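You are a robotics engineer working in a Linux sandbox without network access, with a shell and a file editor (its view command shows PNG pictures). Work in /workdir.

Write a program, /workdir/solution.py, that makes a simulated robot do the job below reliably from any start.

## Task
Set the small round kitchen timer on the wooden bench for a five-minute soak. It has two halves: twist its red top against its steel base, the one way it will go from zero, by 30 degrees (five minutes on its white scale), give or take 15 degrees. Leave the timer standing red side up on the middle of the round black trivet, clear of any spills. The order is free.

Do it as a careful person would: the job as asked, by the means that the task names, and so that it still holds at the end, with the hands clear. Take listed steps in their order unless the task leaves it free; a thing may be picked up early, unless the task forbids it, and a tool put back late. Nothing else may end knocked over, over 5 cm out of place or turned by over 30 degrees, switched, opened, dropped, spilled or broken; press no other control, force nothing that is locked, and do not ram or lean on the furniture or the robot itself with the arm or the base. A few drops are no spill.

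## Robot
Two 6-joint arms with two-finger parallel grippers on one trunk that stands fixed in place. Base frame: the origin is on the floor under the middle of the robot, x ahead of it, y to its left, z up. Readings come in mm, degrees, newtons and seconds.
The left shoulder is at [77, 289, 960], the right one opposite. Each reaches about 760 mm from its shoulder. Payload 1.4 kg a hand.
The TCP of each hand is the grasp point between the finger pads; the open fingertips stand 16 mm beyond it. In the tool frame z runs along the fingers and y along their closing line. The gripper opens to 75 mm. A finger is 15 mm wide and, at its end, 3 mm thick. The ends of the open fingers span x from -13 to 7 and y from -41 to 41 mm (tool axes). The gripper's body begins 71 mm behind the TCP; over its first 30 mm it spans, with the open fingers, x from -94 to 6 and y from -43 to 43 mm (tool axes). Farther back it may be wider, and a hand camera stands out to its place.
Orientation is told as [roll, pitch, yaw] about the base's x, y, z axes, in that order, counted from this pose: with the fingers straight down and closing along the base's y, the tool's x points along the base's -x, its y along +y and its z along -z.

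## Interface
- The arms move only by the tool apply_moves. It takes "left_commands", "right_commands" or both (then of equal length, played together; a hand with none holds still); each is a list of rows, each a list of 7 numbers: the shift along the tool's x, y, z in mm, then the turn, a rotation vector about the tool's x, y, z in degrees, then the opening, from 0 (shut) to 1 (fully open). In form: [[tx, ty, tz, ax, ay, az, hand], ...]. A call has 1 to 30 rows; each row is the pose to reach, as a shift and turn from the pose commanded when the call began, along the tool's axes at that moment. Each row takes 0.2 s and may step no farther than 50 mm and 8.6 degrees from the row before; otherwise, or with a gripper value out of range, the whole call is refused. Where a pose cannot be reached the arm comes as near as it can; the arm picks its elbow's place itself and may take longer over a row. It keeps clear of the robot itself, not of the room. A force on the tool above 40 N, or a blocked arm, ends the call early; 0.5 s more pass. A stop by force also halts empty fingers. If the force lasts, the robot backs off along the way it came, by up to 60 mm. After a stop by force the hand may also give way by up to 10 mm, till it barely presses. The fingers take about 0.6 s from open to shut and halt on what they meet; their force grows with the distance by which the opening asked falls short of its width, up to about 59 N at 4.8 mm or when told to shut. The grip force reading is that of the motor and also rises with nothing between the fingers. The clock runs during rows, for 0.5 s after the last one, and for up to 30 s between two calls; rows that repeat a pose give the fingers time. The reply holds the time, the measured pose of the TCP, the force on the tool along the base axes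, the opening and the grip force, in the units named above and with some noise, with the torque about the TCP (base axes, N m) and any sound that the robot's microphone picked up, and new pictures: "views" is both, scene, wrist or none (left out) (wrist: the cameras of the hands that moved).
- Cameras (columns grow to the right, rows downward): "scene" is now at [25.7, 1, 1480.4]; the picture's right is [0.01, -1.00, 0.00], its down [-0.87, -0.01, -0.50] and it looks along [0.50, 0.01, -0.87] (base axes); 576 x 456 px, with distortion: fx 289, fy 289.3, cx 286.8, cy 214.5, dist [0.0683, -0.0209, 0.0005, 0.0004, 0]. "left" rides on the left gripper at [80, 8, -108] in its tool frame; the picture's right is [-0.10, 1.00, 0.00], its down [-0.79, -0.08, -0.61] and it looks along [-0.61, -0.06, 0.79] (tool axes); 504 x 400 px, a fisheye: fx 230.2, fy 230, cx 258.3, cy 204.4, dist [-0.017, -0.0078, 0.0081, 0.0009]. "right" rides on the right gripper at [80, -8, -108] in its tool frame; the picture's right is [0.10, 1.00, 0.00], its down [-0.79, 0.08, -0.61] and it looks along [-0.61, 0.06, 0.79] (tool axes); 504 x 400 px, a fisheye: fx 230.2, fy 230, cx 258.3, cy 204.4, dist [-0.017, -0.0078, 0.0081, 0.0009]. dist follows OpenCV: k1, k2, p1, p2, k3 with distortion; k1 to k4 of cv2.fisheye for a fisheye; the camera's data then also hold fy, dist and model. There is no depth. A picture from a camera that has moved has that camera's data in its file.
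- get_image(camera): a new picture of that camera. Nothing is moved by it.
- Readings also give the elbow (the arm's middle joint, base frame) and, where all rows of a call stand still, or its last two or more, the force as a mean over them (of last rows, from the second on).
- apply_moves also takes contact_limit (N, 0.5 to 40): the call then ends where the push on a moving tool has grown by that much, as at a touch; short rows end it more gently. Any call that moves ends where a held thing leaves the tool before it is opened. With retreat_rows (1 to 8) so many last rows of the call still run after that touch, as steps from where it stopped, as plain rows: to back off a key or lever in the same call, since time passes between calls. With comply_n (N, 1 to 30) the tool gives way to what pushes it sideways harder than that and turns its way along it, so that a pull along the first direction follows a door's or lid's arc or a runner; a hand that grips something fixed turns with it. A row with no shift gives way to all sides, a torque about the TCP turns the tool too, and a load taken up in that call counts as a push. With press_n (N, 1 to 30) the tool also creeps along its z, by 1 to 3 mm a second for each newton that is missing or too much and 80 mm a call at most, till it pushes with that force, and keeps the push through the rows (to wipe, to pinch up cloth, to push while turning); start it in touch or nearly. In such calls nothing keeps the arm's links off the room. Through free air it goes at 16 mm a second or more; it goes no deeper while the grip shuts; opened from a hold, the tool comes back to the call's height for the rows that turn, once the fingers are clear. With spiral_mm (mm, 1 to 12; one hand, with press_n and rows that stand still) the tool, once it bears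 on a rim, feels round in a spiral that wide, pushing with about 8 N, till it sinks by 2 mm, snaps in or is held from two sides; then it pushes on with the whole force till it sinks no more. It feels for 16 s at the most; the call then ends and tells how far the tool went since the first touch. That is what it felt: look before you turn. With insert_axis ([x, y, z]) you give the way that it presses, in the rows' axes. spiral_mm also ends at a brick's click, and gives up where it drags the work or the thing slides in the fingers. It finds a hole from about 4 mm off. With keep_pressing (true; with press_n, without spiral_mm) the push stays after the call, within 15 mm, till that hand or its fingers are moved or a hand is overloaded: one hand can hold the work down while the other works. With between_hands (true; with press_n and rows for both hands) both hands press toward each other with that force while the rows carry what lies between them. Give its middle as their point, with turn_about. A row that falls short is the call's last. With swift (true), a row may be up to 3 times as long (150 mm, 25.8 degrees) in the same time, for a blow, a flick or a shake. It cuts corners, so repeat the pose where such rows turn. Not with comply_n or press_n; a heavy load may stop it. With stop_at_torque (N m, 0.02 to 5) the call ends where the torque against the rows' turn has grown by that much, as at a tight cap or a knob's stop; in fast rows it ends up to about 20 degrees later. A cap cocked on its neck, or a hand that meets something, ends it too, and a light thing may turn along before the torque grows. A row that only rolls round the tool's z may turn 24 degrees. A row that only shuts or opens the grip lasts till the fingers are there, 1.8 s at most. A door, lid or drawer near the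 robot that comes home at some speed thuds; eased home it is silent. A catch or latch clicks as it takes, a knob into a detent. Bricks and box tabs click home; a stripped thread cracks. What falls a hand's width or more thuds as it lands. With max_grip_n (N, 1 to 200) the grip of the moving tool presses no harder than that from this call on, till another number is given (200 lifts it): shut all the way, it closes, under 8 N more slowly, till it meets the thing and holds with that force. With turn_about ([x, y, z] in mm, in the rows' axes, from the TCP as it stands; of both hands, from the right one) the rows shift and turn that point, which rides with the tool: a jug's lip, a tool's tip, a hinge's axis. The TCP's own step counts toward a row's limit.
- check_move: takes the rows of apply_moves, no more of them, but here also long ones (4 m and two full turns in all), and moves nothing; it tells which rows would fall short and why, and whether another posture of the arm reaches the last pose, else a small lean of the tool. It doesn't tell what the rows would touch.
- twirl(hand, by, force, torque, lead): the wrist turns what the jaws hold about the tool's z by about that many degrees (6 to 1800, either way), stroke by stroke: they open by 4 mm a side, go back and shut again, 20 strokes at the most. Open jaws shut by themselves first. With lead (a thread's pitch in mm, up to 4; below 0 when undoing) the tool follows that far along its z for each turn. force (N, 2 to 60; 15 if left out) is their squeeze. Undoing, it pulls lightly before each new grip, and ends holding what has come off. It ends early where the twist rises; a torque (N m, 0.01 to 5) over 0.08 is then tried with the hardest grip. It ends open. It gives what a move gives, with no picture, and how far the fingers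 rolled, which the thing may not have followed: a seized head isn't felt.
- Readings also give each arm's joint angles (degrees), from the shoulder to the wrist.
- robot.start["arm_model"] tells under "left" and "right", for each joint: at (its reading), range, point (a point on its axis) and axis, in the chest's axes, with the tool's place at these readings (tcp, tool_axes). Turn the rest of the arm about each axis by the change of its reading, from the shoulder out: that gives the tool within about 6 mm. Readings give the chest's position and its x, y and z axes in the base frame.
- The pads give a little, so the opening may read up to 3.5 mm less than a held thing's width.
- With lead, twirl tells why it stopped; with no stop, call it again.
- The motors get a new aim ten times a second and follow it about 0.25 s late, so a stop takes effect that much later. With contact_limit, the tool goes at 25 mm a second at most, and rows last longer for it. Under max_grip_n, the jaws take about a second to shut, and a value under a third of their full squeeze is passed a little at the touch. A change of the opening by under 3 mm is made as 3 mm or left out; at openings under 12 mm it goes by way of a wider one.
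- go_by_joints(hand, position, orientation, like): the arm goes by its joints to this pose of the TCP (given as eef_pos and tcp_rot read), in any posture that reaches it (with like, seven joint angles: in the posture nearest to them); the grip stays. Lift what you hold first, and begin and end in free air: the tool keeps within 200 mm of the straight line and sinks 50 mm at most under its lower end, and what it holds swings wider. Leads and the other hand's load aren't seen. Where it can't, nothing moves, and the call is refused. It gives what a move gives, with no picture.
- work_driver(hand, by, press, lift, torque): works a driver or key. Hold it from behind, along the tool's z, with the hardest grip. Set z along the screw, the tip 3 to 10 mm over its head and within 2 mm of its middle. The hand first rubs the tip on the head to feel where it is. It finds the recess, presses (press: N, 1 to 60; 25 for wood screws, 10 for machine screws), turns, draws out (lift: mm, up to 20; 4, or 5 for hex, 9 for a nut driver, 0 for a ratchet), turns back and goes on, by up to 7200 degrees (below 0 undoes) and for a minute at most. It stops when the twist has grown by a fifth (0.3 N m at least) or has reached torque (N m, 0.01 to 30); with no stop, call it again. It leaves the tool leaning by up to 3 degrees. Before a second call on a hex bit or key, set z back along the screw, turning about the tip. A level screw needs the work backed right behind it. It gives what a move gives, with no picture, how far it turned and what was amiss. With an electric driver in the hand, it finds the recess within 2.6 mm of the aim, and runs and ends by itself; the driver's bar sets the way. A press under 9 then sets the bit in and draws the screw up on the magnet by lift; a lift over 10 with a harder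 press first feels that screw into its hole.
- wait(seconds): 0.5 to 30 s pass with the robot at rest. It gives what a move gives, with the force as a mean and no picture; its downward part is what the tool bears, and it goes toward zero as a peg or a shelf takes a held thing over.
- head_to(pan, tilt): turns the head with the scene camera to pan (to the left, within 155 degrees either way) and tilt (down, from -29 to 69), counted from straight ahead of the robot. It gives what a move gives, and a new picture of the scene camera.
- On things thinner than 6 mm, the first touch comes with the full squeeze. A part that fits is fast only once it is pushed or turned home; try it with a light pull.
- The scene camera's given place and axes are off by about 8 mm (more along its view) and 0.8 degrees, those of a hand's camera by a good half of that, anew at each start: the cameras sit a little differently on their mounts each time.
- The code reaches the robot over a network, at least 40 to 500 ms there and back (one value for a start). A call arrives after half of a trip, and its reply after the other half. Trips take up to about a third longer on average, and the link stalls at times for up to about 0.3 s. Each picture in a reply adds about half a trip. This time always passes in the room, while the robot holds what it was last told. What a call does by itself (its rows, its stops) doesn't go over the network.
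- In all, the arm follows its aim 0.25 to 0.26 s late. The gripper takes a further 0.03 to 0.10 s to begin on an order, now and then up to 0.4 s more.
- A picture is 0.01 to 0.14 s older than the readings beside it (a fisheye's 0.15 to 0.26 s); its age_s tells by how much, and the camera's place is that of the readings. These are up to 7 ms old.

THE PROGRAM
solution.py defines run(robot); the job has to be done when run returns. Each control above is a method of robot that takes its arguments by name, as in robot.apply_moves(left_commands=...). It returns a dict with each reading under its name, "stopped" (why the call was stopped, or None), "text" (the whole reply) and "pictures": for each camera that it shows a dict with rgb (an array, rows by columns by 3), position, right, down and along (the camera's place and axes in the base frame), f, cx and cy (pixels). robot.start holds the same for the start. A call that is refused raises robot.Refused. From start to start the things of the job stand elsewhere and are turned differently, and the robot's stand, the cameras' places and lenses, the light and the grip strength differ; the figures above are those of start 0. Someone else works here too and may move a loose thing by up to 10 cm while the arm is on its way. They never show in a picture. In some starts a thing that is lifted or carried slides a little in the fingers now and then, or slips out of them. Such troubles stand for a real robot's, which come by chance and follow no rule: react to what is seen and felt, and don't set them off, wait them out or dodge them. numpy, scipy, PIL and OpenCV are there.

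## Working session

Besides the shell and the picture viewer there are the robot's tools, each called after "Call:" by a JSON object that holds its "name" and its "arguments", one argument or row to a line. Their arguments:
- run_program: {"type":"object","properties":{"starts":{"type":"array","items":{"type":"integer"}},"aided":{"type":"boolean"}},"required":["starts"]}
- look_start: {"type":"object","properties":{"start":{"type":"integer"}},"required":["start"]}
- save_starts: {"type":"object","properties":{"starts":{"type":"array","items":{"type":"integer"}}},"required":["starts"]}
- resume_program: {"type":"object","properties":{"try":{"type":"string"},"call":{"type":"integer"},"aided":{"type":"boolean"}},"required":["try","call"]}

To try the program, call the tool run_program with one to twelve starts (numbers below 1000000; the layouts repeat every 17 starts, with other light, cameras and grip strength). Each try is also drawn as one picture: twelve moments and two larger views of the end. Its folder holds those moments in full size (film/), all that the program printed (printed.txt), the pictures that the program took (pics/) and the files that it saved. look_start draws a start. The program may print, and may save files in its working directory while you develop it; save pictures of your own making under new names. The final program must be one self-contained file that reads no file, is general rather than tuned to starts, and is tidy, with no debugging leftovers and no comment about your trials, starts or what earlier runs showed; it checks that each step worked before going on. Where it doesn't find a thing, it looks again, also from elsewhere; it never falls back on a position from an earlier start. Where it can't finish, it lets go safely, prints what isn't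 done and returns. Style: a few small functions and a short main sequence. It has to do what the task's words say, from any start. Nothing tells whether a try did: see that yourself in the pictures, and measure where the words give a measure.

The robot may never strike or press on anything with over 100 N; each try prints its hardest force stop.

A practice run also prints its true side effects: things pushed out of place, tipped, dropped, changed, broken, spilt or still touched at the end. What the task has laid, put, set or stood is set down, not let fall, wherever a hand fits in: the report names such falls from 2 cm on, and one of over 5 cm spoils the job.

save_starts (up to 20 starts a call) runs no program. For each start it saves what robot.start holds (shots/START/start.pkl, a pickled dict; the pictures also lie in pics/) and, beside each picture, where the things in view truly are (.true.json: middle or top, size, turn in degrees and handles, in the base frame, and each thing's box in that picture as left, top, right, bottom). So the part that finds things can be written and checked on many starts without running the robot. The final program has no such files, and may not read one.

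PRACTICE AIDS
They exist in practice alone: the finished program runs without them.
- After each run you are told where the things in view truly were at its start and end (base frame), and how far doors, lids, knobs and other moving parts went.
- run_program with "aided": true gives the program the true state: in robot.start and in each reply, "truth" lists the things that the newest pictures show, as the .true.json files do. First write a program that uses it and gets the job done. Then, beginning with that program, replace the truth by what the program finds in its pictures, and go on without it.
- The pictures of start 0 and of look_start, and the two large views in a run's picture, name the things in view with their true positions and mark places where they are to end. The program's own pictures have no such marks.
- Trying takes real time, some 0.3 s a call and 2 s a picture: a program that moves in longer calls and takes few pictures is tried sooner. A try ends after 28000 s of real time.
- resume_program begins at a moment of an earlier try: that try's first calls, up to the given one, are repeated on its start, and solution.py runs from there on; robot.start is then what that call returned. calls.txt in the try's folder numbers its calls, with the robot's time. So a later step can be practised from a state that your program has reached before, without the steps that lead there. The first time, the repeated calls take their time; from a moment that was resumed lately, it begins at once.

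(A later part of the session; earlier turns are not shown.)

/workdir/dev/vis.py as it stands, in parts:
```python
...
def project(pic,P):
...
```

```bash
cd /workdir; grep -v '^     right' runs/003_start0/printed.txt | cut -c1-200 | head -70; ls runs/003_start0/pics | grep png
```

```text
go t 2.0 None  dial [380.0, 21.0, 788.0] now 0.0 base [380.0, 21.0, 757.0] yaw 91.0 tilt 0
     left [322.9, 91.8, 931.5] [0.0, -0.4, 0.0] F [-1.0, 0.3, -0.4] M [-0.03, 0.01, -0.04] w 75.0 0.2
go t 4.5 None  dial [380.0, 21.0, 788.0] now 0.0 base [380.0, 21.0, 757.0] yaw 91.0 tilt 0
     left [348.9, 39.3, 844.7] [-0.8, -45.7, -29.0] F [0.2, 0.4, 2.8] M [0.01, 0.06, 0.05] w 75.0 0.1
   est [386.7  10.6 746.8] [-2.5 -1.9] 64 0.21954394777542766
go t 5.8 None  dial [380.0, 21.0, 788.0] now 0.0 base [380.0, 21.0, 757.0] yaw 91.0 tilt 0
     left [373.3, 17.6, 829.7] [0.6, -44.6, -30.6] F [-3.0, 2.5, 1.2] M [-0.03, 0.04, 0.05] w 75.0 0.1
   est [385.4  11.5 745. ] [-1.4 -1.1] 69 0.30264127030591087
go t 7.4 None  dial [380.0, 21.0, 788.0] now 0.0 base [380.0, 21.0, 757.0] yaw 91.0 tilt 0
     left [377.6, 15.5, 844.6] [0.6, -30.0, -30.9] F [-2.6, 2.7, 0.1] M [0.04, -0.1, -0.01] w 75.0 0.0
   est [387.2  12.2 743.1] [-1.3 -1.8] 81 0.1732692089352237
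go t 8.9 None  dial [380.0, 21.0, 788.0] now 0.0 base [380.0, 21.0, 757.0] yaw 91.0 tilt 0
     left [387.3, 11.3, 843.1] [-0.3, -15.3, -29.8] F [-7.4, 5.7, -0.4] M [0.02, -0.08, -0.02] w 75.0 0.0
   est [386.9  13.8 739.8] [-0.8 -1.9] 90 0.1698761835735973
go t 10.4 None  dial [380.0, 21.0, 788.0] now 0.0 base [380.0, 21.0, 757.0] yaw 91.0 tilt 0
     left [403.9, 3.3, 870.5] [0.1, 0.1, -29.8] F [-8.2, 5.8, -1.9] M [-0.02, -0.04, 0.03] w 75.0 0.1
   est [381.9  18.1 737.6] [1.1 1.3] 90 0.09099484536647766
go t 11.8 None  dial [380.0, 21.0, 788.0] now 0.0 base [380.0, 21.0, 757.0] yaw 91.0 tilt 0
     left [382.6, 19.4, 831.2] [0.3, 1.2, -29.8] F [5.2, -4.4, 0.5] M [0.04, 0.04, -0.04] w 75.0 0.0
   est [384.3  15.9 738.2] [ 0.5 -1.8] 90 0.16212809690508803
go t 12.9 None  dial [380.0, 21.0, 788.0] now 0.0 base [380.0, 21.0, 757.0] yaw 91.0 tilt 0
     left [383.5, 17.2, 826.4] [-0.1, 0.2, -30.1] F [5.2, -4.2, -1.2] M [0.04, -0.02, 0.05] w 75.0 0.0
   est [384.6  15.  737.9] [ 0.2 -2.4] 90 0.15332462238075462
go t 14.1 None  dial [380.0, 21.0, 788.0] now 0.0 base [380.0, 21.0, 757.0] yaw 91.0 tilt 0
     left [385.2, 15.2, 824.7] [-0.2, -0.5, -30.1] F [3.2, -2.3, -0.4] M [-0.01, 0.03, -0.03] w 75.0 0.1
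   est [384.4  14.7 738. ] [ 0.4 -2.2] 90 0.1637722733096541
go t 15.6 None  dial [380.0, 21.0, 788.0] now 0.0 base [380.0, 21.0, 757.0] yaw 91.0 tilt 0
     left [387.9, 11.9, 819.1] [-0.4, -1.6, -30.1] F [0.5, 0.6, 2.5] M [0.0, 0.02, 0.02] w 75.0 0.1
   est [383.4  14.  737.7] [ 0.3 -2.3] 90 0.1630737868330774
go t 17.4 None  dial [380.0, 21.0, 788.0] now 0.0 base [380.0, 21.0, 757.0] yaw 91.0 tilt 0
     left [382.3, 14.4, 792.6] [-0.1, 0.3, -29.7] F [1.0, 0.1, 1.4] M [0.01, 0.06, -0.04] w 75.0 0.1
   est [383.1  13.1 738. ] [ 0.1 -3.2] 83 0.2567896593425965
shut t 18.9 None  dial [381.0, 23.0, 788.0] now 0.1 base [381.0, 23.0, 757.0] yaw 91.0 tilt 0
     left [382.1, 14.0, 792.5] [-0.2, 0.3, -29.7] F [-0.5, 0.6, 2.0] M [-0.13, 0.03, 0.02] w 61.1 59.2
turn t 21.7 None  dial [379.0, 27.0, 788.0] now 16.3 base [378.0, 26.0, 758.0] yaw 78.0 tilt 1
     left [378.6, 16.3, 793.8] [-0.7, 1.3, -58.9] F [1.9, -3.1, 3.6] M [0.0, -0.08, 0.07] w 61.1 58.7
press t 24.5 None  dial [378.0, 26.0, 788.0] now 16.5 base [378.0, 26.0, 757.0] yaw 78.0 tilt 0
     left [378.4, 16.3, 791.9] [0.0, 1.2, -59.1] F [-0.3, -0.3, 13.7] M [0.14, 0.07, 0.03] w 61.1 58.9
pressturn t 28.8 None  dial [378.0, 26.0, 788.0] now 46.4 base [378.0, 26.0, 757.0] yaw 78.0 tilt 0
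     left [377.5, 16.9, 792.3] [-0.1, 1.5, -88.9] F [-6.5, 3.5, 17.3] M [0.16, 0.12, 0.16] w 60.9 58.3
pressturn t 33.3 None  dial [379.0, 27.0, 788.0] now 74.9 base [379.0, 27.0, 757.0] yaw 77.0 tilt 0
     left [376.7, 16.8, 791.5] [-0.7, 2.6, -118.0] F [-4.6, -0.8, 30.5] M [0.05, 0.31, 0.17] w 60.9 57.9
t: 33.3
left_eef_pos: [376.7, 16.8, 791.5]
left_tcp_rot: [-0.7, 2.6, -118.0]
left_contact_force: [-4.6, -0.8, 30.5]
left_moment: [0.05, 0.31, 0.17]
left_gripper_width: 60.9
left_grip_force: 57.9
left_joint angles: [48.2, 47.8, 0.0, 81.2, 52.5, 92.2, -69.7]
left_elbow: [204.1, 138.9, 1136.9]
right_eef_pos: [299.6, -330.1, 999.6]
right_tcp_rot: [0.1, 0.3, -0.2]
right_contact_force: [2.1, 0.2, -0.4]
right_moment: [0.0, 0.01, -0.02]
right_gripper_width: 75.0
right_grip_force: 0.1
right_joint angles: [-6.2, 3.2, 0.0, 96.9, 80.2, 89.9, -6.0]
right_elbow: [95.0, -304.0, 1224.0]
left joints allow a turn about the tool's z of: [40.0, -200.0]
chest position: [-0.5, 0.1, 959.8]
chest axes: [[1.0, 0.0, 0.0005], [0.0, 1.0, 0.0], [-0.0005, 0.0, 1.0]]
head pan, tilt: [0.8, 60.1]
open t 35.1 None  dial [371.0, 35.0, 788.0] now 74.7 base [371.0, 35.0, 757.0] yaw 77.0 tilt 0
     left [369.7, 26.6, 797.5] [-3.0, 4.1, -117.7] F [-0.2, -2.3, -1.0] M [-0.04, -0.02, 0.01] w 75.0 0.1
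up t 36.9 None  dial [377.0, 32.0, 788.0] now 74.8 base [377.0, 32.0, 757.0] yaw 77.0 tilt 0
     left [376.7, 15.1, 768.1] [-3.0, 4.6, -117.4] F [-2.7, 2.1, 0.3] M [0.01, -0.06, 0.03] w 75.0 0.2
wait t 67.6 None  dial [378.0, 32.0, 788.0] now 71.7 base [378.0, 32.0, 757.0] yaw 77.0 tilt 0
     left [377.1, 14.1, 768.6] [-3.0, 4.4, -117.4] F [-2.4, 2.0, -0.2] M [0.04, -0.07, 0.07] w 75.0 0.0
Traceback (most recent call last):
000_left.png
000_right.png
000_scene.png
002_left.png
003_left.png
005_left.png
006_left.png
007_left.png
008_left.png
010_left.png
011_left.png
012_left.png
013_left.png
015_left.png
015_scene.png
016_left.png
017_left.png
019_left.png
020_left.png
022_left.png
023_left.png
026_left.png
```

```bash
cd /workdir; python3 -c "
import pickle
log=pickle.load(open('runs/003_start0/log.pkl','rb'))
for tag,r in log[-9:]:
    print('==',tag,[k for k in r if not k.startswith(('left','right','chest'))])
    print('\n'.join(l for l in r['text'].split('\n') if not l.startswith(('right','chest','head'))))
"; python3 -c "
import cv2,numpy as np
d='runs/003_start0/pics/'
ns=['003','005','013','015','016','019','020','022','023']
a=[cv2.imread(d+n+'_left.png') for n in ns]
cv2.imwrite('dev/v.png',np.vstack([np.hstack(a[k*3:k*3+3]) for k in range(3)]))
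"
```

```text
== shut ['stopped', 'text', 't', 'head pan, tilt', 'truth', 'pictures']
t: 18.9
left_eef_pos: [382.1, 14.0, 792.5]
left_tcp_rot: [-0.2, 0.3, -29.7]
left_contact_force: [-0.5, 0.6, 2.0]
left_mean force: [0.3, 0.42, 1.78]
left_moment: [-0.13, 0.03, 0.02]
left_gripper_width: 61.1
left_grip_force: 59.2
left_joint angles: [40.5, 54.8, 0.0, 67.4, 58.1, 89.8, 10.7]
left_elbow: [239.0, 146.9, 1112.0]
left joints allow a turn about the tool's z of: [130.0, -110.0]
== turn ['stopped', 'text', 't', 'head pan, tilt', 'truth', 'pictures']
t: 21.7
left_eef_pos: [378.6, 16.3, 793.8]
left_tcp_rot: [-0.7, 1.3, -58.9]
left_contact_force: [1.9, -3.1, 3.6]
left_moment: [0.0, -0.08, 0.07]
left_gripper_width: 61.1
left_grip_force: 58.7
left_joint angles: [43.2, 54.7, 0.0, 67.5, 59.3, 89.7, -15.7]
left_elbow: [231.9, 139.0, 1112.8]
left joints allow a turn about the tool's z of: [100.0, -140.0]
== press ['stopped', 'text', 't', 'head pan, tilt', 'truth', 'pictures']
t: 24.5
left_eef_pos: [378.4, 16.3, 791.9]
left_tcp_rot: [0.0, 1.2, -59.1]
left_contact_force: [-0.3, -0.3, 13.7]
left_mean force: [2.55, -3.06, 11.53]
left_moment: [0.14, 0.07, 0.03]
left_gripper_width: 61.1
left_grip_force: 58.9
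left_joint angles: [43.4, 54.5, 0.0, 68.2, 58.4, 90.4, -15.6]
left_elbow: [231.0, 138.0, 1113.0]
left joints allow a turn about the tool's z of: [100.0, -140.0]
== pressturn ['stopped', 'text', 't', 'head pan, tilt', 'truth', 'pictures']
t: 28.8
left_eef_pos: [377.5, 16.9, 792.3]
left_tcp_rot: [-0.1, 1.5, -88.9]
left_contact_force: [-6.5, 3.5, 17.3]
left_moment: [0.16, 0.12, 0.16]
left_gripper_width: 60.9
left_grip_force: 58.3
left_joint angles: [46.1, 51.5, 0.0, 73.8, 55.8, 91.0, -42.7]
left_elbow: [217.1, 137.0, 1123.9]
left joints allow a turn about the tool's z of: [70.0, -170.0]
== pressturn ['stopped', 'text', 't', 'head pan, tilt', 'truth', 'pictures']
t: 33.3
left_eef_pos: [376.7, 16.8, 791.5]
left_tcp_rot: [-0.7, 2.6, -118.0]
left_contact_force: [-4.6, -0.8, 30.5]
left_moment: [0.05, 0.31, 0.17]
left_gripper_width: 60.9
left_grip_force: 57.9
left_joint angles: [48.2, 47.8, 0.0, 81.2, 52.5, 92.2, -69.7]
left_elbow: [204.1, 138.9, 1136.9]
left joints allow a turn about the tool's z of: [40.0, -200.0]
== open ['stopped', 'text', 't', 'head pan, tilt', 'truth', 'pictures']
t: 35.1
left_eef_pos: [369.7, 26.6, 797.5]
left_tcp_rot: [-3.0, 4.1, -117.7]
left_contact_force: [-0.2, -2.3, -1.0]
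left_mean force: [-0.2, 0.04, 0.02]
left_moment: [-0.04, -0.02, 0.01]
left_gripper_width: 75.0
left_grip_force: 0.1
left_joint angles: [48.3, 47.3, 0.0, 81.2, 55.8, 92.8, -69.2]
left_elbow: [202.0, 139.9, 1139.0]
left hand out of reach, approached as far as the arm can: row 1 (row 1: the arm can't take that pose from this posture; short by 0.0 mm and 5.0 degrees)
left joints allow a turn about the tool's z of: [40.0, -190.0]
== up ['stopped', 'text', 't', 'head pan, tilt', 'truth', 'pictures']
t: 36.9
left_eef_pos: [376.7, 15.1, 768.1]
left_tcp_rot: [-3.0, 4.6, -117.4]
left_contact_force: [-2.7, 2.1, 0.3]
left_moment: [0.01, -0.06, 0.03]
left_gripper_width: 75.0
left_grip_force: 0.2
left_joint angles: [48.7, 53.5, 0.0, 76.8, 54.2, 93.2, -68.5]
left_elbow: [213.1, 124.9, 1117.0]
left joints allow a turn about the tool's z of: [40.0, -190.0]
== wait ['stopped', 'text', 't', 'head pan, tilt', 'truth', 'pictures']
t: 67.6
left_eef_pos: [377.1, 14.1, 768.6]
left_tcp_rot: [-3.0, 4.4, -117.4]
left_contact_force: [-2.4, 2.0, -0.2]
left_mean force: [-2.37, 2.19, 0.27]
left_moment: [0.04, -0.07, 0.07]
left_gripper_width: 75.0
left_grip_force: 0.0
left_joint angles: [48.7, 53.6, 0.0, 76.6, 54.2, 93.0, -68.5]
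left_elbow: [213.1, 124.9, 1117.0]
== pic ['stopped', 'text', 'taken', 'truth', 'pictures']
taken
```

View /workdir/dev/v.png

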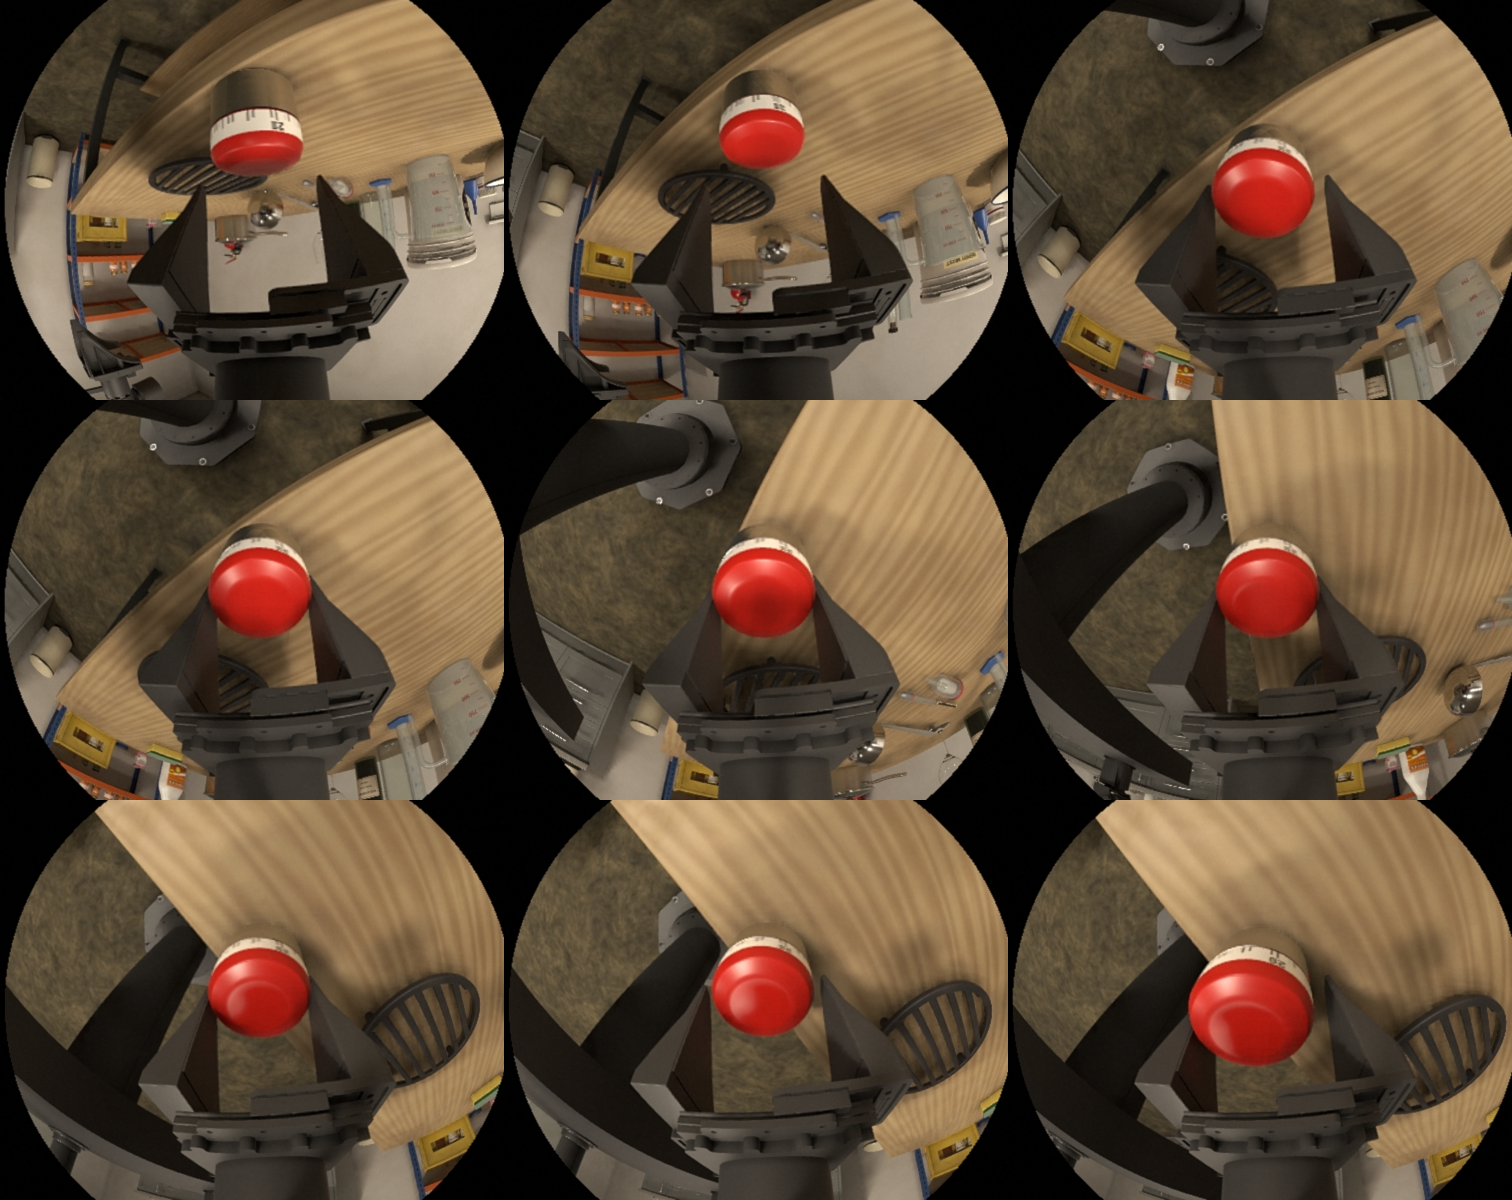

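```bash
cd /workdir; cat > dev/base.py <<'EOF'
import numpy as np, cv2, pickle
from scipy.spatial.transform import Rotation as Rot
np.set_printoptions(precision=1,suppress=True,linewidth=200)
DOWN=np.diag([-1.,1.,-1.])
def rpy(r,p,y): return Rot.from_euler('xyz',[r,p,y],degrees=True).as_matrix()@DOWN
class B:
    def __init__(s,robot):
        s.r=robot; s.last=robot.start; s.grip={'left':1.,'right':1.}; s.log=[]
        s.cmd={h:s.pose(h) for h in ('left','right')}
    def pose(s,h): return np.array(s.last[h+'_eef_pos'],float), rpy(*s.last[h+'_tcp_rot'])
    def note(s,tag,rep,h):
        s.last=rep; s.log.append((tag,rep))
        t=''
        for o in rep.get('truth',[]) or []:
            if rep['pictures'] and o['name']=='dial': t+=' dial %s'%(o['now'])
            if rep['pictures'] and o['name']=='kitchen timer': t+=' base %s yaw %s tilt %s'%(o['centre'],o['yaw'],o['tilt'])
        p,R=s.pose(h)
        print(tag,'t',rep['t'],'p',p,'err',p-s.cmd[h][0],Rot.from_matrix(R@s.cmd[h][1].T).as_rotvec(degrees=True),'F',rep[h+'_contact_force'],'w',rep[h+'_gripper_width'],rep['stopped'] or '',t)
        for l in rep['text'].split('\n'):
            if not l.startswith(('t:','left_','right_','chest','head','left joints','right joints')): print('      !!',l)
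        return rep
    def go(s,h,p=None,R=None,grip=None,views='none',step=30,turn=7,tag='go',hold=0,**kw):
        p0,R0=s.cmd[h]
        if p is None: p=p0
        if R is None: R=R0
        if grip is not None: s.grip[h]=grip
        d=R0.T@(np.array(p)-p0); rv=Rot.from_matrix(R0.T@R).as_rotvec(degrees=True)
        n=int(max(1,np.ceil(np.linalg.norm(d)/step),np.ceil(np.linalg.norm(rv)/turn)))
        rows=[[*(d*k/n),*(rv*k/n),s.grip[h]] for k in range(1,n+1)]
        rows+= [rows[-1]]*hold
        return s.rows(h,rows,views,tag,**kw)
    def rel(s,h,d,**kw): return s.go(h,s.cmd[h][0]+d,tag=str(d),**kw)
    def rows(s,h,rows,views='none',tag='rows',**kw):
        rows=[[float(v) for v in r] for r in rows]
        s.grip[h]=rows[-1][6]
        p0,R0=s.cmd[h]; s.cmd[h]=(p0+R0@rows[-1][:3],R0@Rot.from_rotvec(rows[-1][3:6],degrees=True).as_matrix())
        return s.note(tag,s.r.apply_moves(**{h+'_commands':rows},views=views,**kw),h)
    def save(s): pickle.dump(s.log,open('log.pkl','wb'))
EOF
cat > dev/e3.py <<'EOF'
def run(robot):
    b=B(robot); h='left'
    try:
        b.go('right',[300,-330,1000],rpy(0,0,0))
        b.go(h,[520,170,880],rpy(0,-35,-16))
        b.note('wait',robot.wait(seconds=2),h)
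        for d in ([0,0,-20],[0,0,-5],[0,0,-5],[0,0,-2],[0,0,-2],[0,0,2],[0,0,2],[0,0,5],[0,0,5],[0,0,20],[0,3,0],[0,3,0],[0,3,0],[0,-3,0],[0,-3,0],[0,-3,0],[0,-20,0],[0,20,0],[3,0,0],[3,0,0],[-3,0,0],[-3,0,0],[-20,0,0],[20,0,0]):
            b.rel(h,d)
        b.note('wait',robot.wait(seconds=2),h)
        b.rel(h,[0,0,-40],step=5); b.rel(h,[0,0,40],step=5)
        b.rel(h,[0,0,-40],step=40,hold=5); b.rel(h,[0,0,40],step=40,hold=5)
        print(robot.check_move(left_commands=[[0,0,300,0,0,0,1]]))
        print(robot.check_move(left_commands=[[0,0,10,0,0,0,1]]))
        b.note('joints',robot.go_by_joints(hand=h,position=[520,170,880],orientation=[0,-35,-16]),h)
        b.rel(h,[0,0,0])
        b.rel(h,[0,0,-20])
    finally:
        b.save()
EOF
cat dev/base.py dev/e3.py > solution.py
```

```text
(no output)
```

Call:
{"name": "run_program", "arguments": {
  "starts": [0],
  "aided": true
}}

```text
start 0: the program ran to its end; ended at 42 s after 37 calls; force stops 0; side effects: none; picture: runs/004_start0/film.png
truly, at the start (base frame, mm): dial middle [380.0, 21.0, 788.0], turned to 0.0 degrees (shut 0.0, open 355.0); kitchen timer middle [380.0, 21.0, 757.0], turned 91.0 degrees; trivet top [484.0, -146.0, 758.0], turned -77.0 degrees; trivet middle [484.0, -146.0, 749.0], turned -77.0 degrees; measuring jug middle [730.0, 160.0, 812.0], turned -90.0 degrees
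truly, at the end (base frame, mm): dial middle [380.0, 21.0, 788.0], turned to 0.0 degrees (shut 0.0, open 355.0); kitchen timer middle [380.0, 21.0, 757.0], turned 91.0 degrees; trivet top [484.0, -146.0, 758.0], turned -77.0 degrees; measuring jug middle [730.0, 160.0, 812.0], turned -90.0 degrees; airlock middle [705.0, -16.0, 758.0], turned 90.0 degrees; enamel bowl middle [730.0, 380.0, 773.0], turned 0.0 degrees; measuring cylinder middle [835.0, 60.0, 865.0], turned -90.0 degrees; hydrometer middle [775.0, -68.0, 747.0], turned 90.0 degrees; trivet middle [484.0, -146.0, 749.0], turned -77.0 degrees; ladle middle [790.0, -170.0, 784.0], turned -178.0 degrees; kitchen scale tare button middle [654.0, 555.0, 759.0], slid to -0.0 (shut 0.0, open 2.0)
truly, parts that move: dial turns from 0 (shut) to 355 (open) degrees: 0 at the start, 0 to 0 on the way, 0 at the end; kitchen scale tare button slides from 0 (shut) to 2 (open) mm: -0 at the start, -0 to -0 on the way, -0 at the end
: -90.0, 'tilt': 0, 'foot_top_z': [740.0, 990.0]}, {'name': 'ladle', 'centre': [790.0, -170.0, 784.0], 'size': [309.0, 82.0, 87.0], 'yaw': -178.0, 'tilt': 0, 'foot_top_z': [740.0, 827.0], 'handles': [[846.0, -169.0, 757.0]]}, {'name': 'kitchen scale tare button', 'centre': [654.0, 555.0, 759.0], 'handles': [[654.0, 555.0, 761.0]], 'moves': 'slides', 'axis': [0.0, 0.0, -1.0], 'now': -0.0, 'shut_open': [0.0, 2.0]}], 'pictures': {}}
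{'stopped': None, 'text': 'every row is in reach', 'every row is in reach': '', 'truth': [{'name': 'dial', 'centre': [380.0, 21.0, 788.0], 'moves': 'turns', 'axis': [0.0, 0.0, -1.0], 'pivot': [380.0, 21.0, 779.0], 'now': 0.0, 'shut_open': [0.0, 355.0]}, {'name': 'kitchen timer', 'centre': [380.0, 21.0, 757.0], 'size': [62.0, 62.0, 34.0], 'yaw': 91.0, 'tilt': 0, 'foot_top_z': [740.0, 774.0]}, {'name': 'trivet', 'top': [484.0, -146.0, 758.0], 'size': [122.0, 122.0], 'yaw': -77.0}, {'name': 'measuring jug', 'centre': [730.0, 160.0, 812.0], 'size': [173.0, 120.0, 145.0], 'yaw': -90.0, 'tilt': 0, 'foot_top_z': [740.0, 885.0], 'handles': [[730.0, 80.0, 820.0]]}, {'name': 'airlock', 'centre': [705.0, -16.0, 758.0], 'size': [37.0, 35.0, 110.0], 'yaw': 90.0, 'tilt': 90, 'foot_top_z': [735.0, 781.0]}, {'name': 'enamel bowl', 'centre': [730.0, 380.0, 773.0], 'size': [172.0, 168.0, 66.0], 'yaw': 0.0, 'tilt': 0, 'foot_top_z': [740.0, 806.0]}, {'name': 'trivet', 'centre': [484.0, -146.0, 749.0], 'size': [180.0, 180.0, 18.0], 'yaw': -77.0, 'tilt': 0, 'foot_top_z': [740.0, 758.0]}, {'name': 'hydrometer', 'centre': [775.0, -68.0, 747.0], 'size': [15.0, 15.0, 250.0], 'yaw': 90.0, 'tilt': 90, 'foot_top_z': [737.0, 757.0]}, {'name': 'measuring cylinder', 'centre': [835.0, 60.0, 865.0], 'size': [66.0, 57.0, 250.0], 'yaw': -90.0, 'tilt': 0, 'foot_top_z': [740.0, 990.0]}, {'name': 'ladle', 'centre': [790.0, -170.0, 784.0], 'size': [309.0, 82.0, 87.0], 'yaw': -178.0, 'tilt': 0, 'foot_top_z': [740.0, 827.0], 'handles': [[846.0, -169.0, 757.0]]}, {'name': 'kitchen scale tare button', 'centre': [654.0, 555.0, 759.0], 'handles': [[654.0, 555.0, 761.0]], 'moves': 'slides', 'axis': [0.0, 0.0, -1.0], 'now': -0.0, 'shut_open': [0.0, 2.0]}], 'pictures': {}}
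joints t 40.1 p [517.  170.2 871.1] err [-3.   0.2 -8.9] [0.3 0.8 0.2] F [-3.1, 0.2, -3.0] w 75.0  
[0, 0, 0] t 41.0 p [517.1 170.3 871.3] err [-2.9  0.3 -8.7] [0.3 0.8 0.2] F [-0.5, 0.0, -2.0] w 75.0  
[0, 0, -20] t 41.8 p [523.2 168.9 869.7] err [ 3.2 -1.1  9.7] [-0.2 -1.1  0.3] F [-3.7, -0.1, 0.5] w 75.0
```

```bash
cd /workdir; cat $(ls -d runs/* | tail -1)/printed.txt | cut -c1-400
```

```text
go t 2.0 p [ 300.  -329.9  999.6] err [ 0.   0.1 -0.4] [ 0.1  0.3 -0.2] F [0.4, 1.3, -0.6] w 75.0  
go t 4.4 p [522.  168.2 885. ] err [ 2.  -1.8  5. ] [-0.1 -0.5  0.1] F [3.7, -2.1, 2.1] w 75.0  
wait t 7.0 p [521.9 168.3 884.6] err [ 1.9 -1.7  4.6] [-0.1 -0.5  0.1] F [0.1, -0.3, 1.6] w 75.0  
[0, 0, -20] t 8.0 p [522.5 167.7 866.8] err [ 2.5 -2.3  6.8] [-0.2 -0.6  0.1] F [0.5, -0.1, 3.0] w 75.0  
[0, 0, -5] t 8.9 p [521.4 168.2 861.8] err [ 1.4 -1.8  6.8] [-0.2 -0.6  0.1] F [0.3, -0.3, 1.5] w 75.0  
[0, 0, -5] t 9.7 p [521.3 168.1 856.8] err [ 1.3 -1.9  6.8] [-0.2 -0.7  0.1] F [-0.1, -1.4, 3.5] w 75.0  
[0, 0, -2] t 10.6 p [521.8 167.9 854.4] err [ 1.8 -2.1  6.4] [-0.2 -0.6  0.1] F [0.0, -0.3, 1.8] w 75.0  
[0, 0, -2] t 11.5 p [520.9 168.5 852.6] err [ 0.9 -1.5  6.6] [-0.2 -0.6  0.1] F [-0.2, -0.7, 2.0] w 75.0  
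[0, 0, 2] t 12.4 p [520.9 168.5 852.7] err [ 0.9 -1.5  4.7] [-0.2 -0.6  0.1] F [-0.3, -0.6, 0.8] w 75.0  
[0, 0, 2] t 13.2 p [520.9 168.6 852.9] err [ 0.9 -1.4  2.9] [-0.2 -0.6  0.1] F [-3.0, 0.8, -0.9] w 75.0  
[0, 0, 5] t 14.1 p [518.6 169.4 851.8] err [-1.4 -0.6 -3.2] [-0.  -0.   0.1] F [1.5, -2.1, -1.9] w 75.0  
[0, 0, 5] t 14.9 p [517.2 170.  853. ] err [-2.8  0.  -7. ] [0.2 0.7 0.1] F [-0.7, -0.5, -1.4] w 75.0  
[0, 0, 20] t 15.8 p [517.6 169.9 872.1] err [-2.4 -0.1 -7.9] [0.2 0.7 0.1] F [1.0, 0.2, -2.5] w 75.0  
[0, 3, 0] t 16.7 p [518.5 172.3 872.4] err [-1.5 -0.7 -7.6] [0.2 0.6 0.1] F [4.5, -0.7, -2.7] w 75.0  
[0, 3, 0] t 17.6 p [518.8 174.7 872.9] err [-1.2 -1.3 -7.1] [0.2 0.6 0.2] F [5.4, -2.8, -1.0] w 75.0  
[0, 3, 0] t 18.5 p [520.2 177.8 875.3] err [ 0.2 -1.2 -4.7] [0.1 0.3 0.1] F [3.8, -1.9, -1.3] w 75.0  
[0, -3, 0] t 19.3 p [520.  176.5 875.5] err [ 0.   0.5 -4.5] [0.1 0.2 0.1] F [2.6, 0.1, -0.6] w 75.0  
[0, -3, 0] t 20.2 p [519.7 175.2 875.3] err [-0.3  2.2 -4.7] [ 0.1  0.2 -0.1] F [1.0, 0.3, -0.8] w 75.0  
[0, -3, 0] t 21.0 p [518.8 171.5 875.3] err [-1.2  1.5 -4.7] [-0.1  0.3 -0.3] F [-0.6, 1.1, -1.7] w 75.0  
[0, -20, 0] t 21.9 p [518.2 150.2 881.6] err [-1.8  0.2  1.6] [-0.4 -0.5 -0.4] F [-6.3, 3.7, -0.7] w 75.0  
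[0, 20, 0] t 22.7 p [520.4 168.1 878.5] err [ 0.4 -1.9 -1.5] [-0.  -0.1  0. ] F [5.6, -2.3, 0.5] w 75.0  
[3, 0, 0] t 23.6 p [519.9 168.7 877.9] err [-3.1 -1.3 -2.1] [-0.  -0.   0.1] F [-3.3, 0.0, -1.4] w 75.0  
[3, 0, 0] t 24.5 p [523.8 167.7 882.2] err [-2.2 -2.3  2.2] [-0.2 -0.6  0.1] F [-5.2, 0.6, -0.4] w 75.0  
[-3, 0, 0] t 25.3 p [523.8 167.7 882.4] err [ 0.8 -2.3  2.4] [-0.2 -0.6  0.1] F [-0.3, -0.7, 0.8] w 75.0  
[-3, 0, 0] t 26.2 p [519.5 168.8 877.6] err [-0.5 -1.2 -2.4] [0.1 0.2 0.1] F [3.7, -0.5, 0.5] w 75.0  
[-20, 0, 0] t 27.1 p [499.2 172.2 874.7] err [-0.8  2.2 -5.3] [0.2 0.9 0. ] F [6.9, -0.1, 0.1] w 75.0  
[20, 0, 0] t 28.0 p [518.6 169.2 883.1] err [-1.4 -0.8  3.1] [-0.2 -0.7  0.2] F [-8.2, 2.1, -0.3] w 75.0  
wait t 30.6 p [518.8 169.2 883.2] err [-1.2 -0.8  3.2] [-0.2 -0.8  0.2] F [-4.9, 1.1, -0.1] w 75.0  
[0, 0, -40] t 32.9 p [520.9 168.4 846.5] err [ 0.9 -1.6  6.5] [-0.2 -0.6  0.2] F [-1.0, 0.1, 1.5] w 75.0  
[0, 0, 40] t 35.1 p [516.2 170.2 870.7] err [-3.8  0.2 -9.3] [0.2 0.9 0.2] F [1.5, -0.8, -3.1] w 75.0  
[0, 0, -40] t 37.0 p [520.9 169.1 845.9] err [ 0.9 -0.9  5.9] [-0.1 -0.8  0.3] F [0.5, 0.4, 1.8] w 75.0  
[0, 0, 40] t 38.9 p [515.4 170.2 868.9] err [ -4.6   0.2 -11.1] [0.4 0.9 0.2] F [0.0, -0.1, -2.3] w 75.0  
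{'stopped': None, 'text': 'left hand would fall short: row 1 (row 1: the arm is stretched; short by 28.0 mm and 0.0 degrees; no clear posture reaches the last pose from here; it does with the tool turned by [-8.0, -29.0, 0.0] degrees about the base axes)', 'left hand would fall short': 'row 1 (row 1: the arm is stretched; short by 28.0 mm and 0.0 degrees; no clear posture reaches the last pose fro
{'stopped': None, 'text': 'every row is in reach', 'every row is in reach': '', 'truth': [{'name': 'dial', 'centre': [380.0, 21.0, 788.0], 'moves': 'turns', 'axis': [0.0, 0.0, -1.0], 'pivot': [380.0, 21.0, 779.0], 'now': 0.0, 'shut_open': [0.0, 355.0]}, {'name': 'kitchen timer', 'centre': [380.0, 21.0, 757.0], 'size': [62.0, 62.0, 34.0], 'yaw': 91.0, 'tilt': 0, 'foot_top_z': [740.0, 774.0]}, {'nam
joints t 40.1 p [517.  170.2 871.1] err [-3.   0.2 -8.9] [0.3 0.8 0.2] F [-3.1, 0.2, -3.0] w 75.0  
[0, 0, 0] t 41.0 p [517.1 170.3 871.3] err [-2.9  0.3 -8.7] [0.3 0.8 0.2] F [-0.5, 0.0, -2.0] w 75.0  
[0, 0, -20] t 41.8 p [523.2 168.9 869.7] err [ 3.2 -1.1  9.7] [-0.2 -1.1  0.3] F [-3.7, -0.1, 0.5] w 75.0  
```

```bash
cd /workdir; cat > dev/tips.py <<'EOF'
import sys,pickle; sys.path.insert(0,'dev')
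from vis import *
from kin import rpy
rows=[]
for h in ('left','right'):
  for blk in (range(0,6),range(6,12)):
    row=[]
    for i in blk:
        s=pickle.load(open(f'shots/{i}/start.pkl','rb')); pic=s['pictures'][h]
        p=np.array(s[h+'_eef_pos']); R=rpy(*s[h+'_tcp_rot'])
        if i<3: print(h,i,R.T@(pic['position']-p),R.T@pic['along'],pic['f'],pic['cx'],pic['cy'],pic['dist'])
        pair=[]
        for sg in (-1,1):
            P=[p+R@[x,sg*y,z] for x,y,z in ((0,37.5,16),(-3,37.5,16),(3,37.5,16),(0,37.5,0),(7,37.5,0))]
            u=project(pic,P); c=np.round(u[0]).astype(int)
            im=cv2.resize(pic['rgb'][c[1]-20:c[1]+30,c[0]-18:c[0]+18,::-1],None,fx=4,fy=4,interpolation=cv2.INTER_CUBIC)
            im=np.clip(im*1.6,0,255).astype(np.uint8)
            for k,q in enumerate(u): cv2.circle(im,tuple(np.round((q-c+[18.5,20.5])*4-.5).astype(int)),2,(0,255,0) if k==0 else (255,255,0),-1)
            pair.append(im)
        row.append(np.hstack(pair))
    rows.append(np.hstack(row))
cv2.imwrite('dev/v.png',np.vstack(rows))
EOF
python3 dev/tips.py
```

```text
left 0 [  81.05450237    8.9        -107.06847176] [-0.60969564 -0.0583      0.79057571] 230.2 258.3 204.4 [-0.017  -0.0078  0.0081  0.0009]
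left 1 [  80.83404528    6.78292388 -107.20755135] [-0.60981919 -0.05957827  0.79031432] 230.2 258.3 204.4 [-0.017  -0.0078  0.0081  0.0009]
left 2 [  81.3683323     8.04355785 -107.05678715] [-0.60889578 -0.06020834  0.79096626] 230.2 258.3 204.4 [-0.017  -0.0078  0.0081  0.0009]
right 0 [  80.12888772   -8.70814202 -107.70343363] [-0.60863854  0.06131396  0.79111081] 230.2 258.3 204.4 [-0.017  -0.0078  0.0081  0.0009]
right 1 [  78.66558494   -7.91112603 -107.49972014] [-0.61048041  0.05973336  0.78970423] 230.2 258.3 204.4 [-0.017  -0.0078  0.0081  0.0009]
right 2 [  79.60500872   -8.62065991 -107.84056198] [-0.60929547  0.05874142  0.7906805 ] 230.2 258.3 204.4 [-0.017  -0.0078  0.0081  0.0009]
```

View /workdir/dev/v.png

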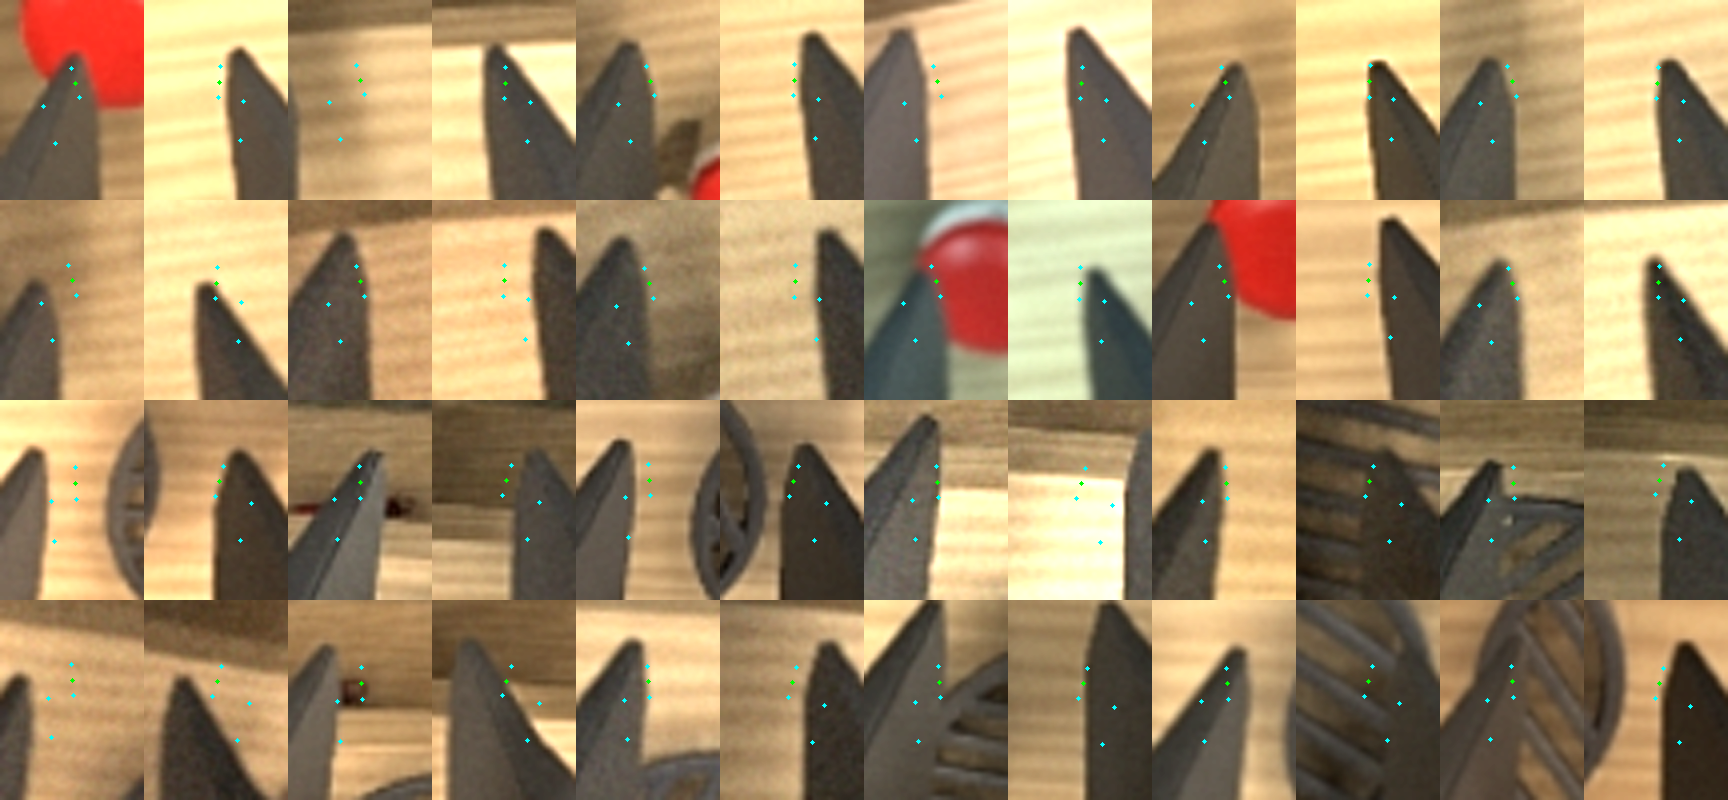

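```bash
cd /workdir; python3 -c "
import cv2,numpy as np
a=[cv2.imread(f'shots/{i}/pics/000_{h}.png') for i,h in ((1,'left'),(3,'right'),(6,'right'),(9,'left'),(9,'right'),(7,'left'))]
cv2.imwrite('dev/v.png',np.vstack([np.hstack(a[k*3:k*3+3]) for k in range(2)]))
"
```

```text
(no output)
```

View /workdir/dev/v.png

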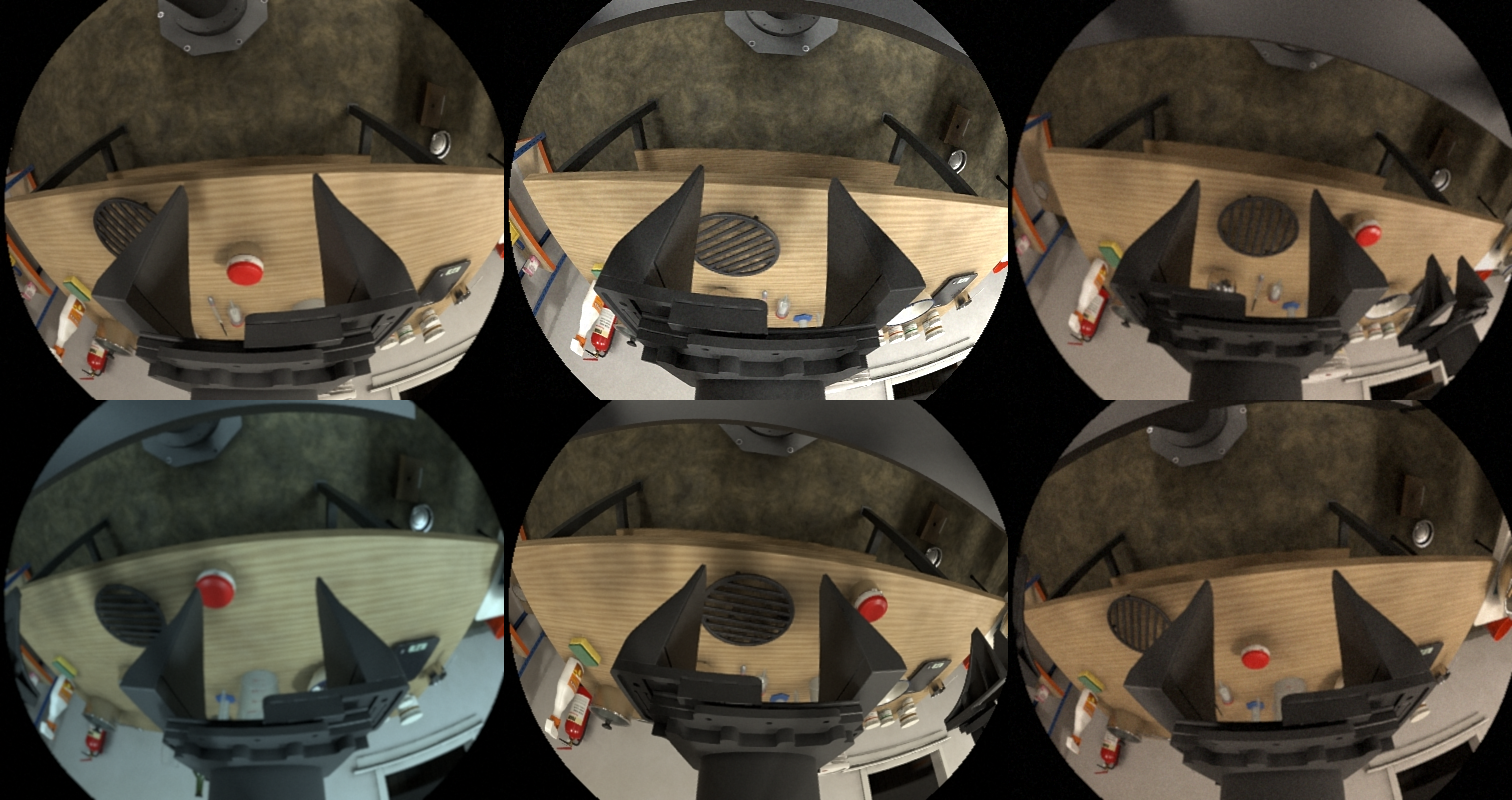

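```bash
cd /workdir; cat > dev/tips2.py <<'EOF'
import sys,pickle; sys.path.insert(0,'dev')
from vis import *
from kin import rpy
np.set_printoptions(precision=1,suppress=True,linewidth=200)
log=pickle.load(open('runs/003_start0/log.pkl','rb'))
ims=[r['pictures']['left']['rgb'] for t,r in log if 'left' in r['pictures'] and r.get('left_gripper_width',0)>74]
m=np.max(ims,0)
im=cv2.resize(m[160:330,110:420,::-1],None,fx=5,fy=5,interpolation=cv2.INTER_CUBIC)
for x in range(120,420,20): cv2.putText(im,str(x),((x-110)*5-12,14),0,.45,(255,0,0),1); cv2.line(im,((x-110)*5+2,16),((x-110)*5+2,26),(255,0,0))
for y in range(170,330,10): cv2.putText(im,str(y),(0,(y-160)*5+6),0,.45,(255,0,0),1)
cv2.imwrite('dev/v.png',im)
EOF
python3 dev/tips2.py
```

```text
(no output)
```

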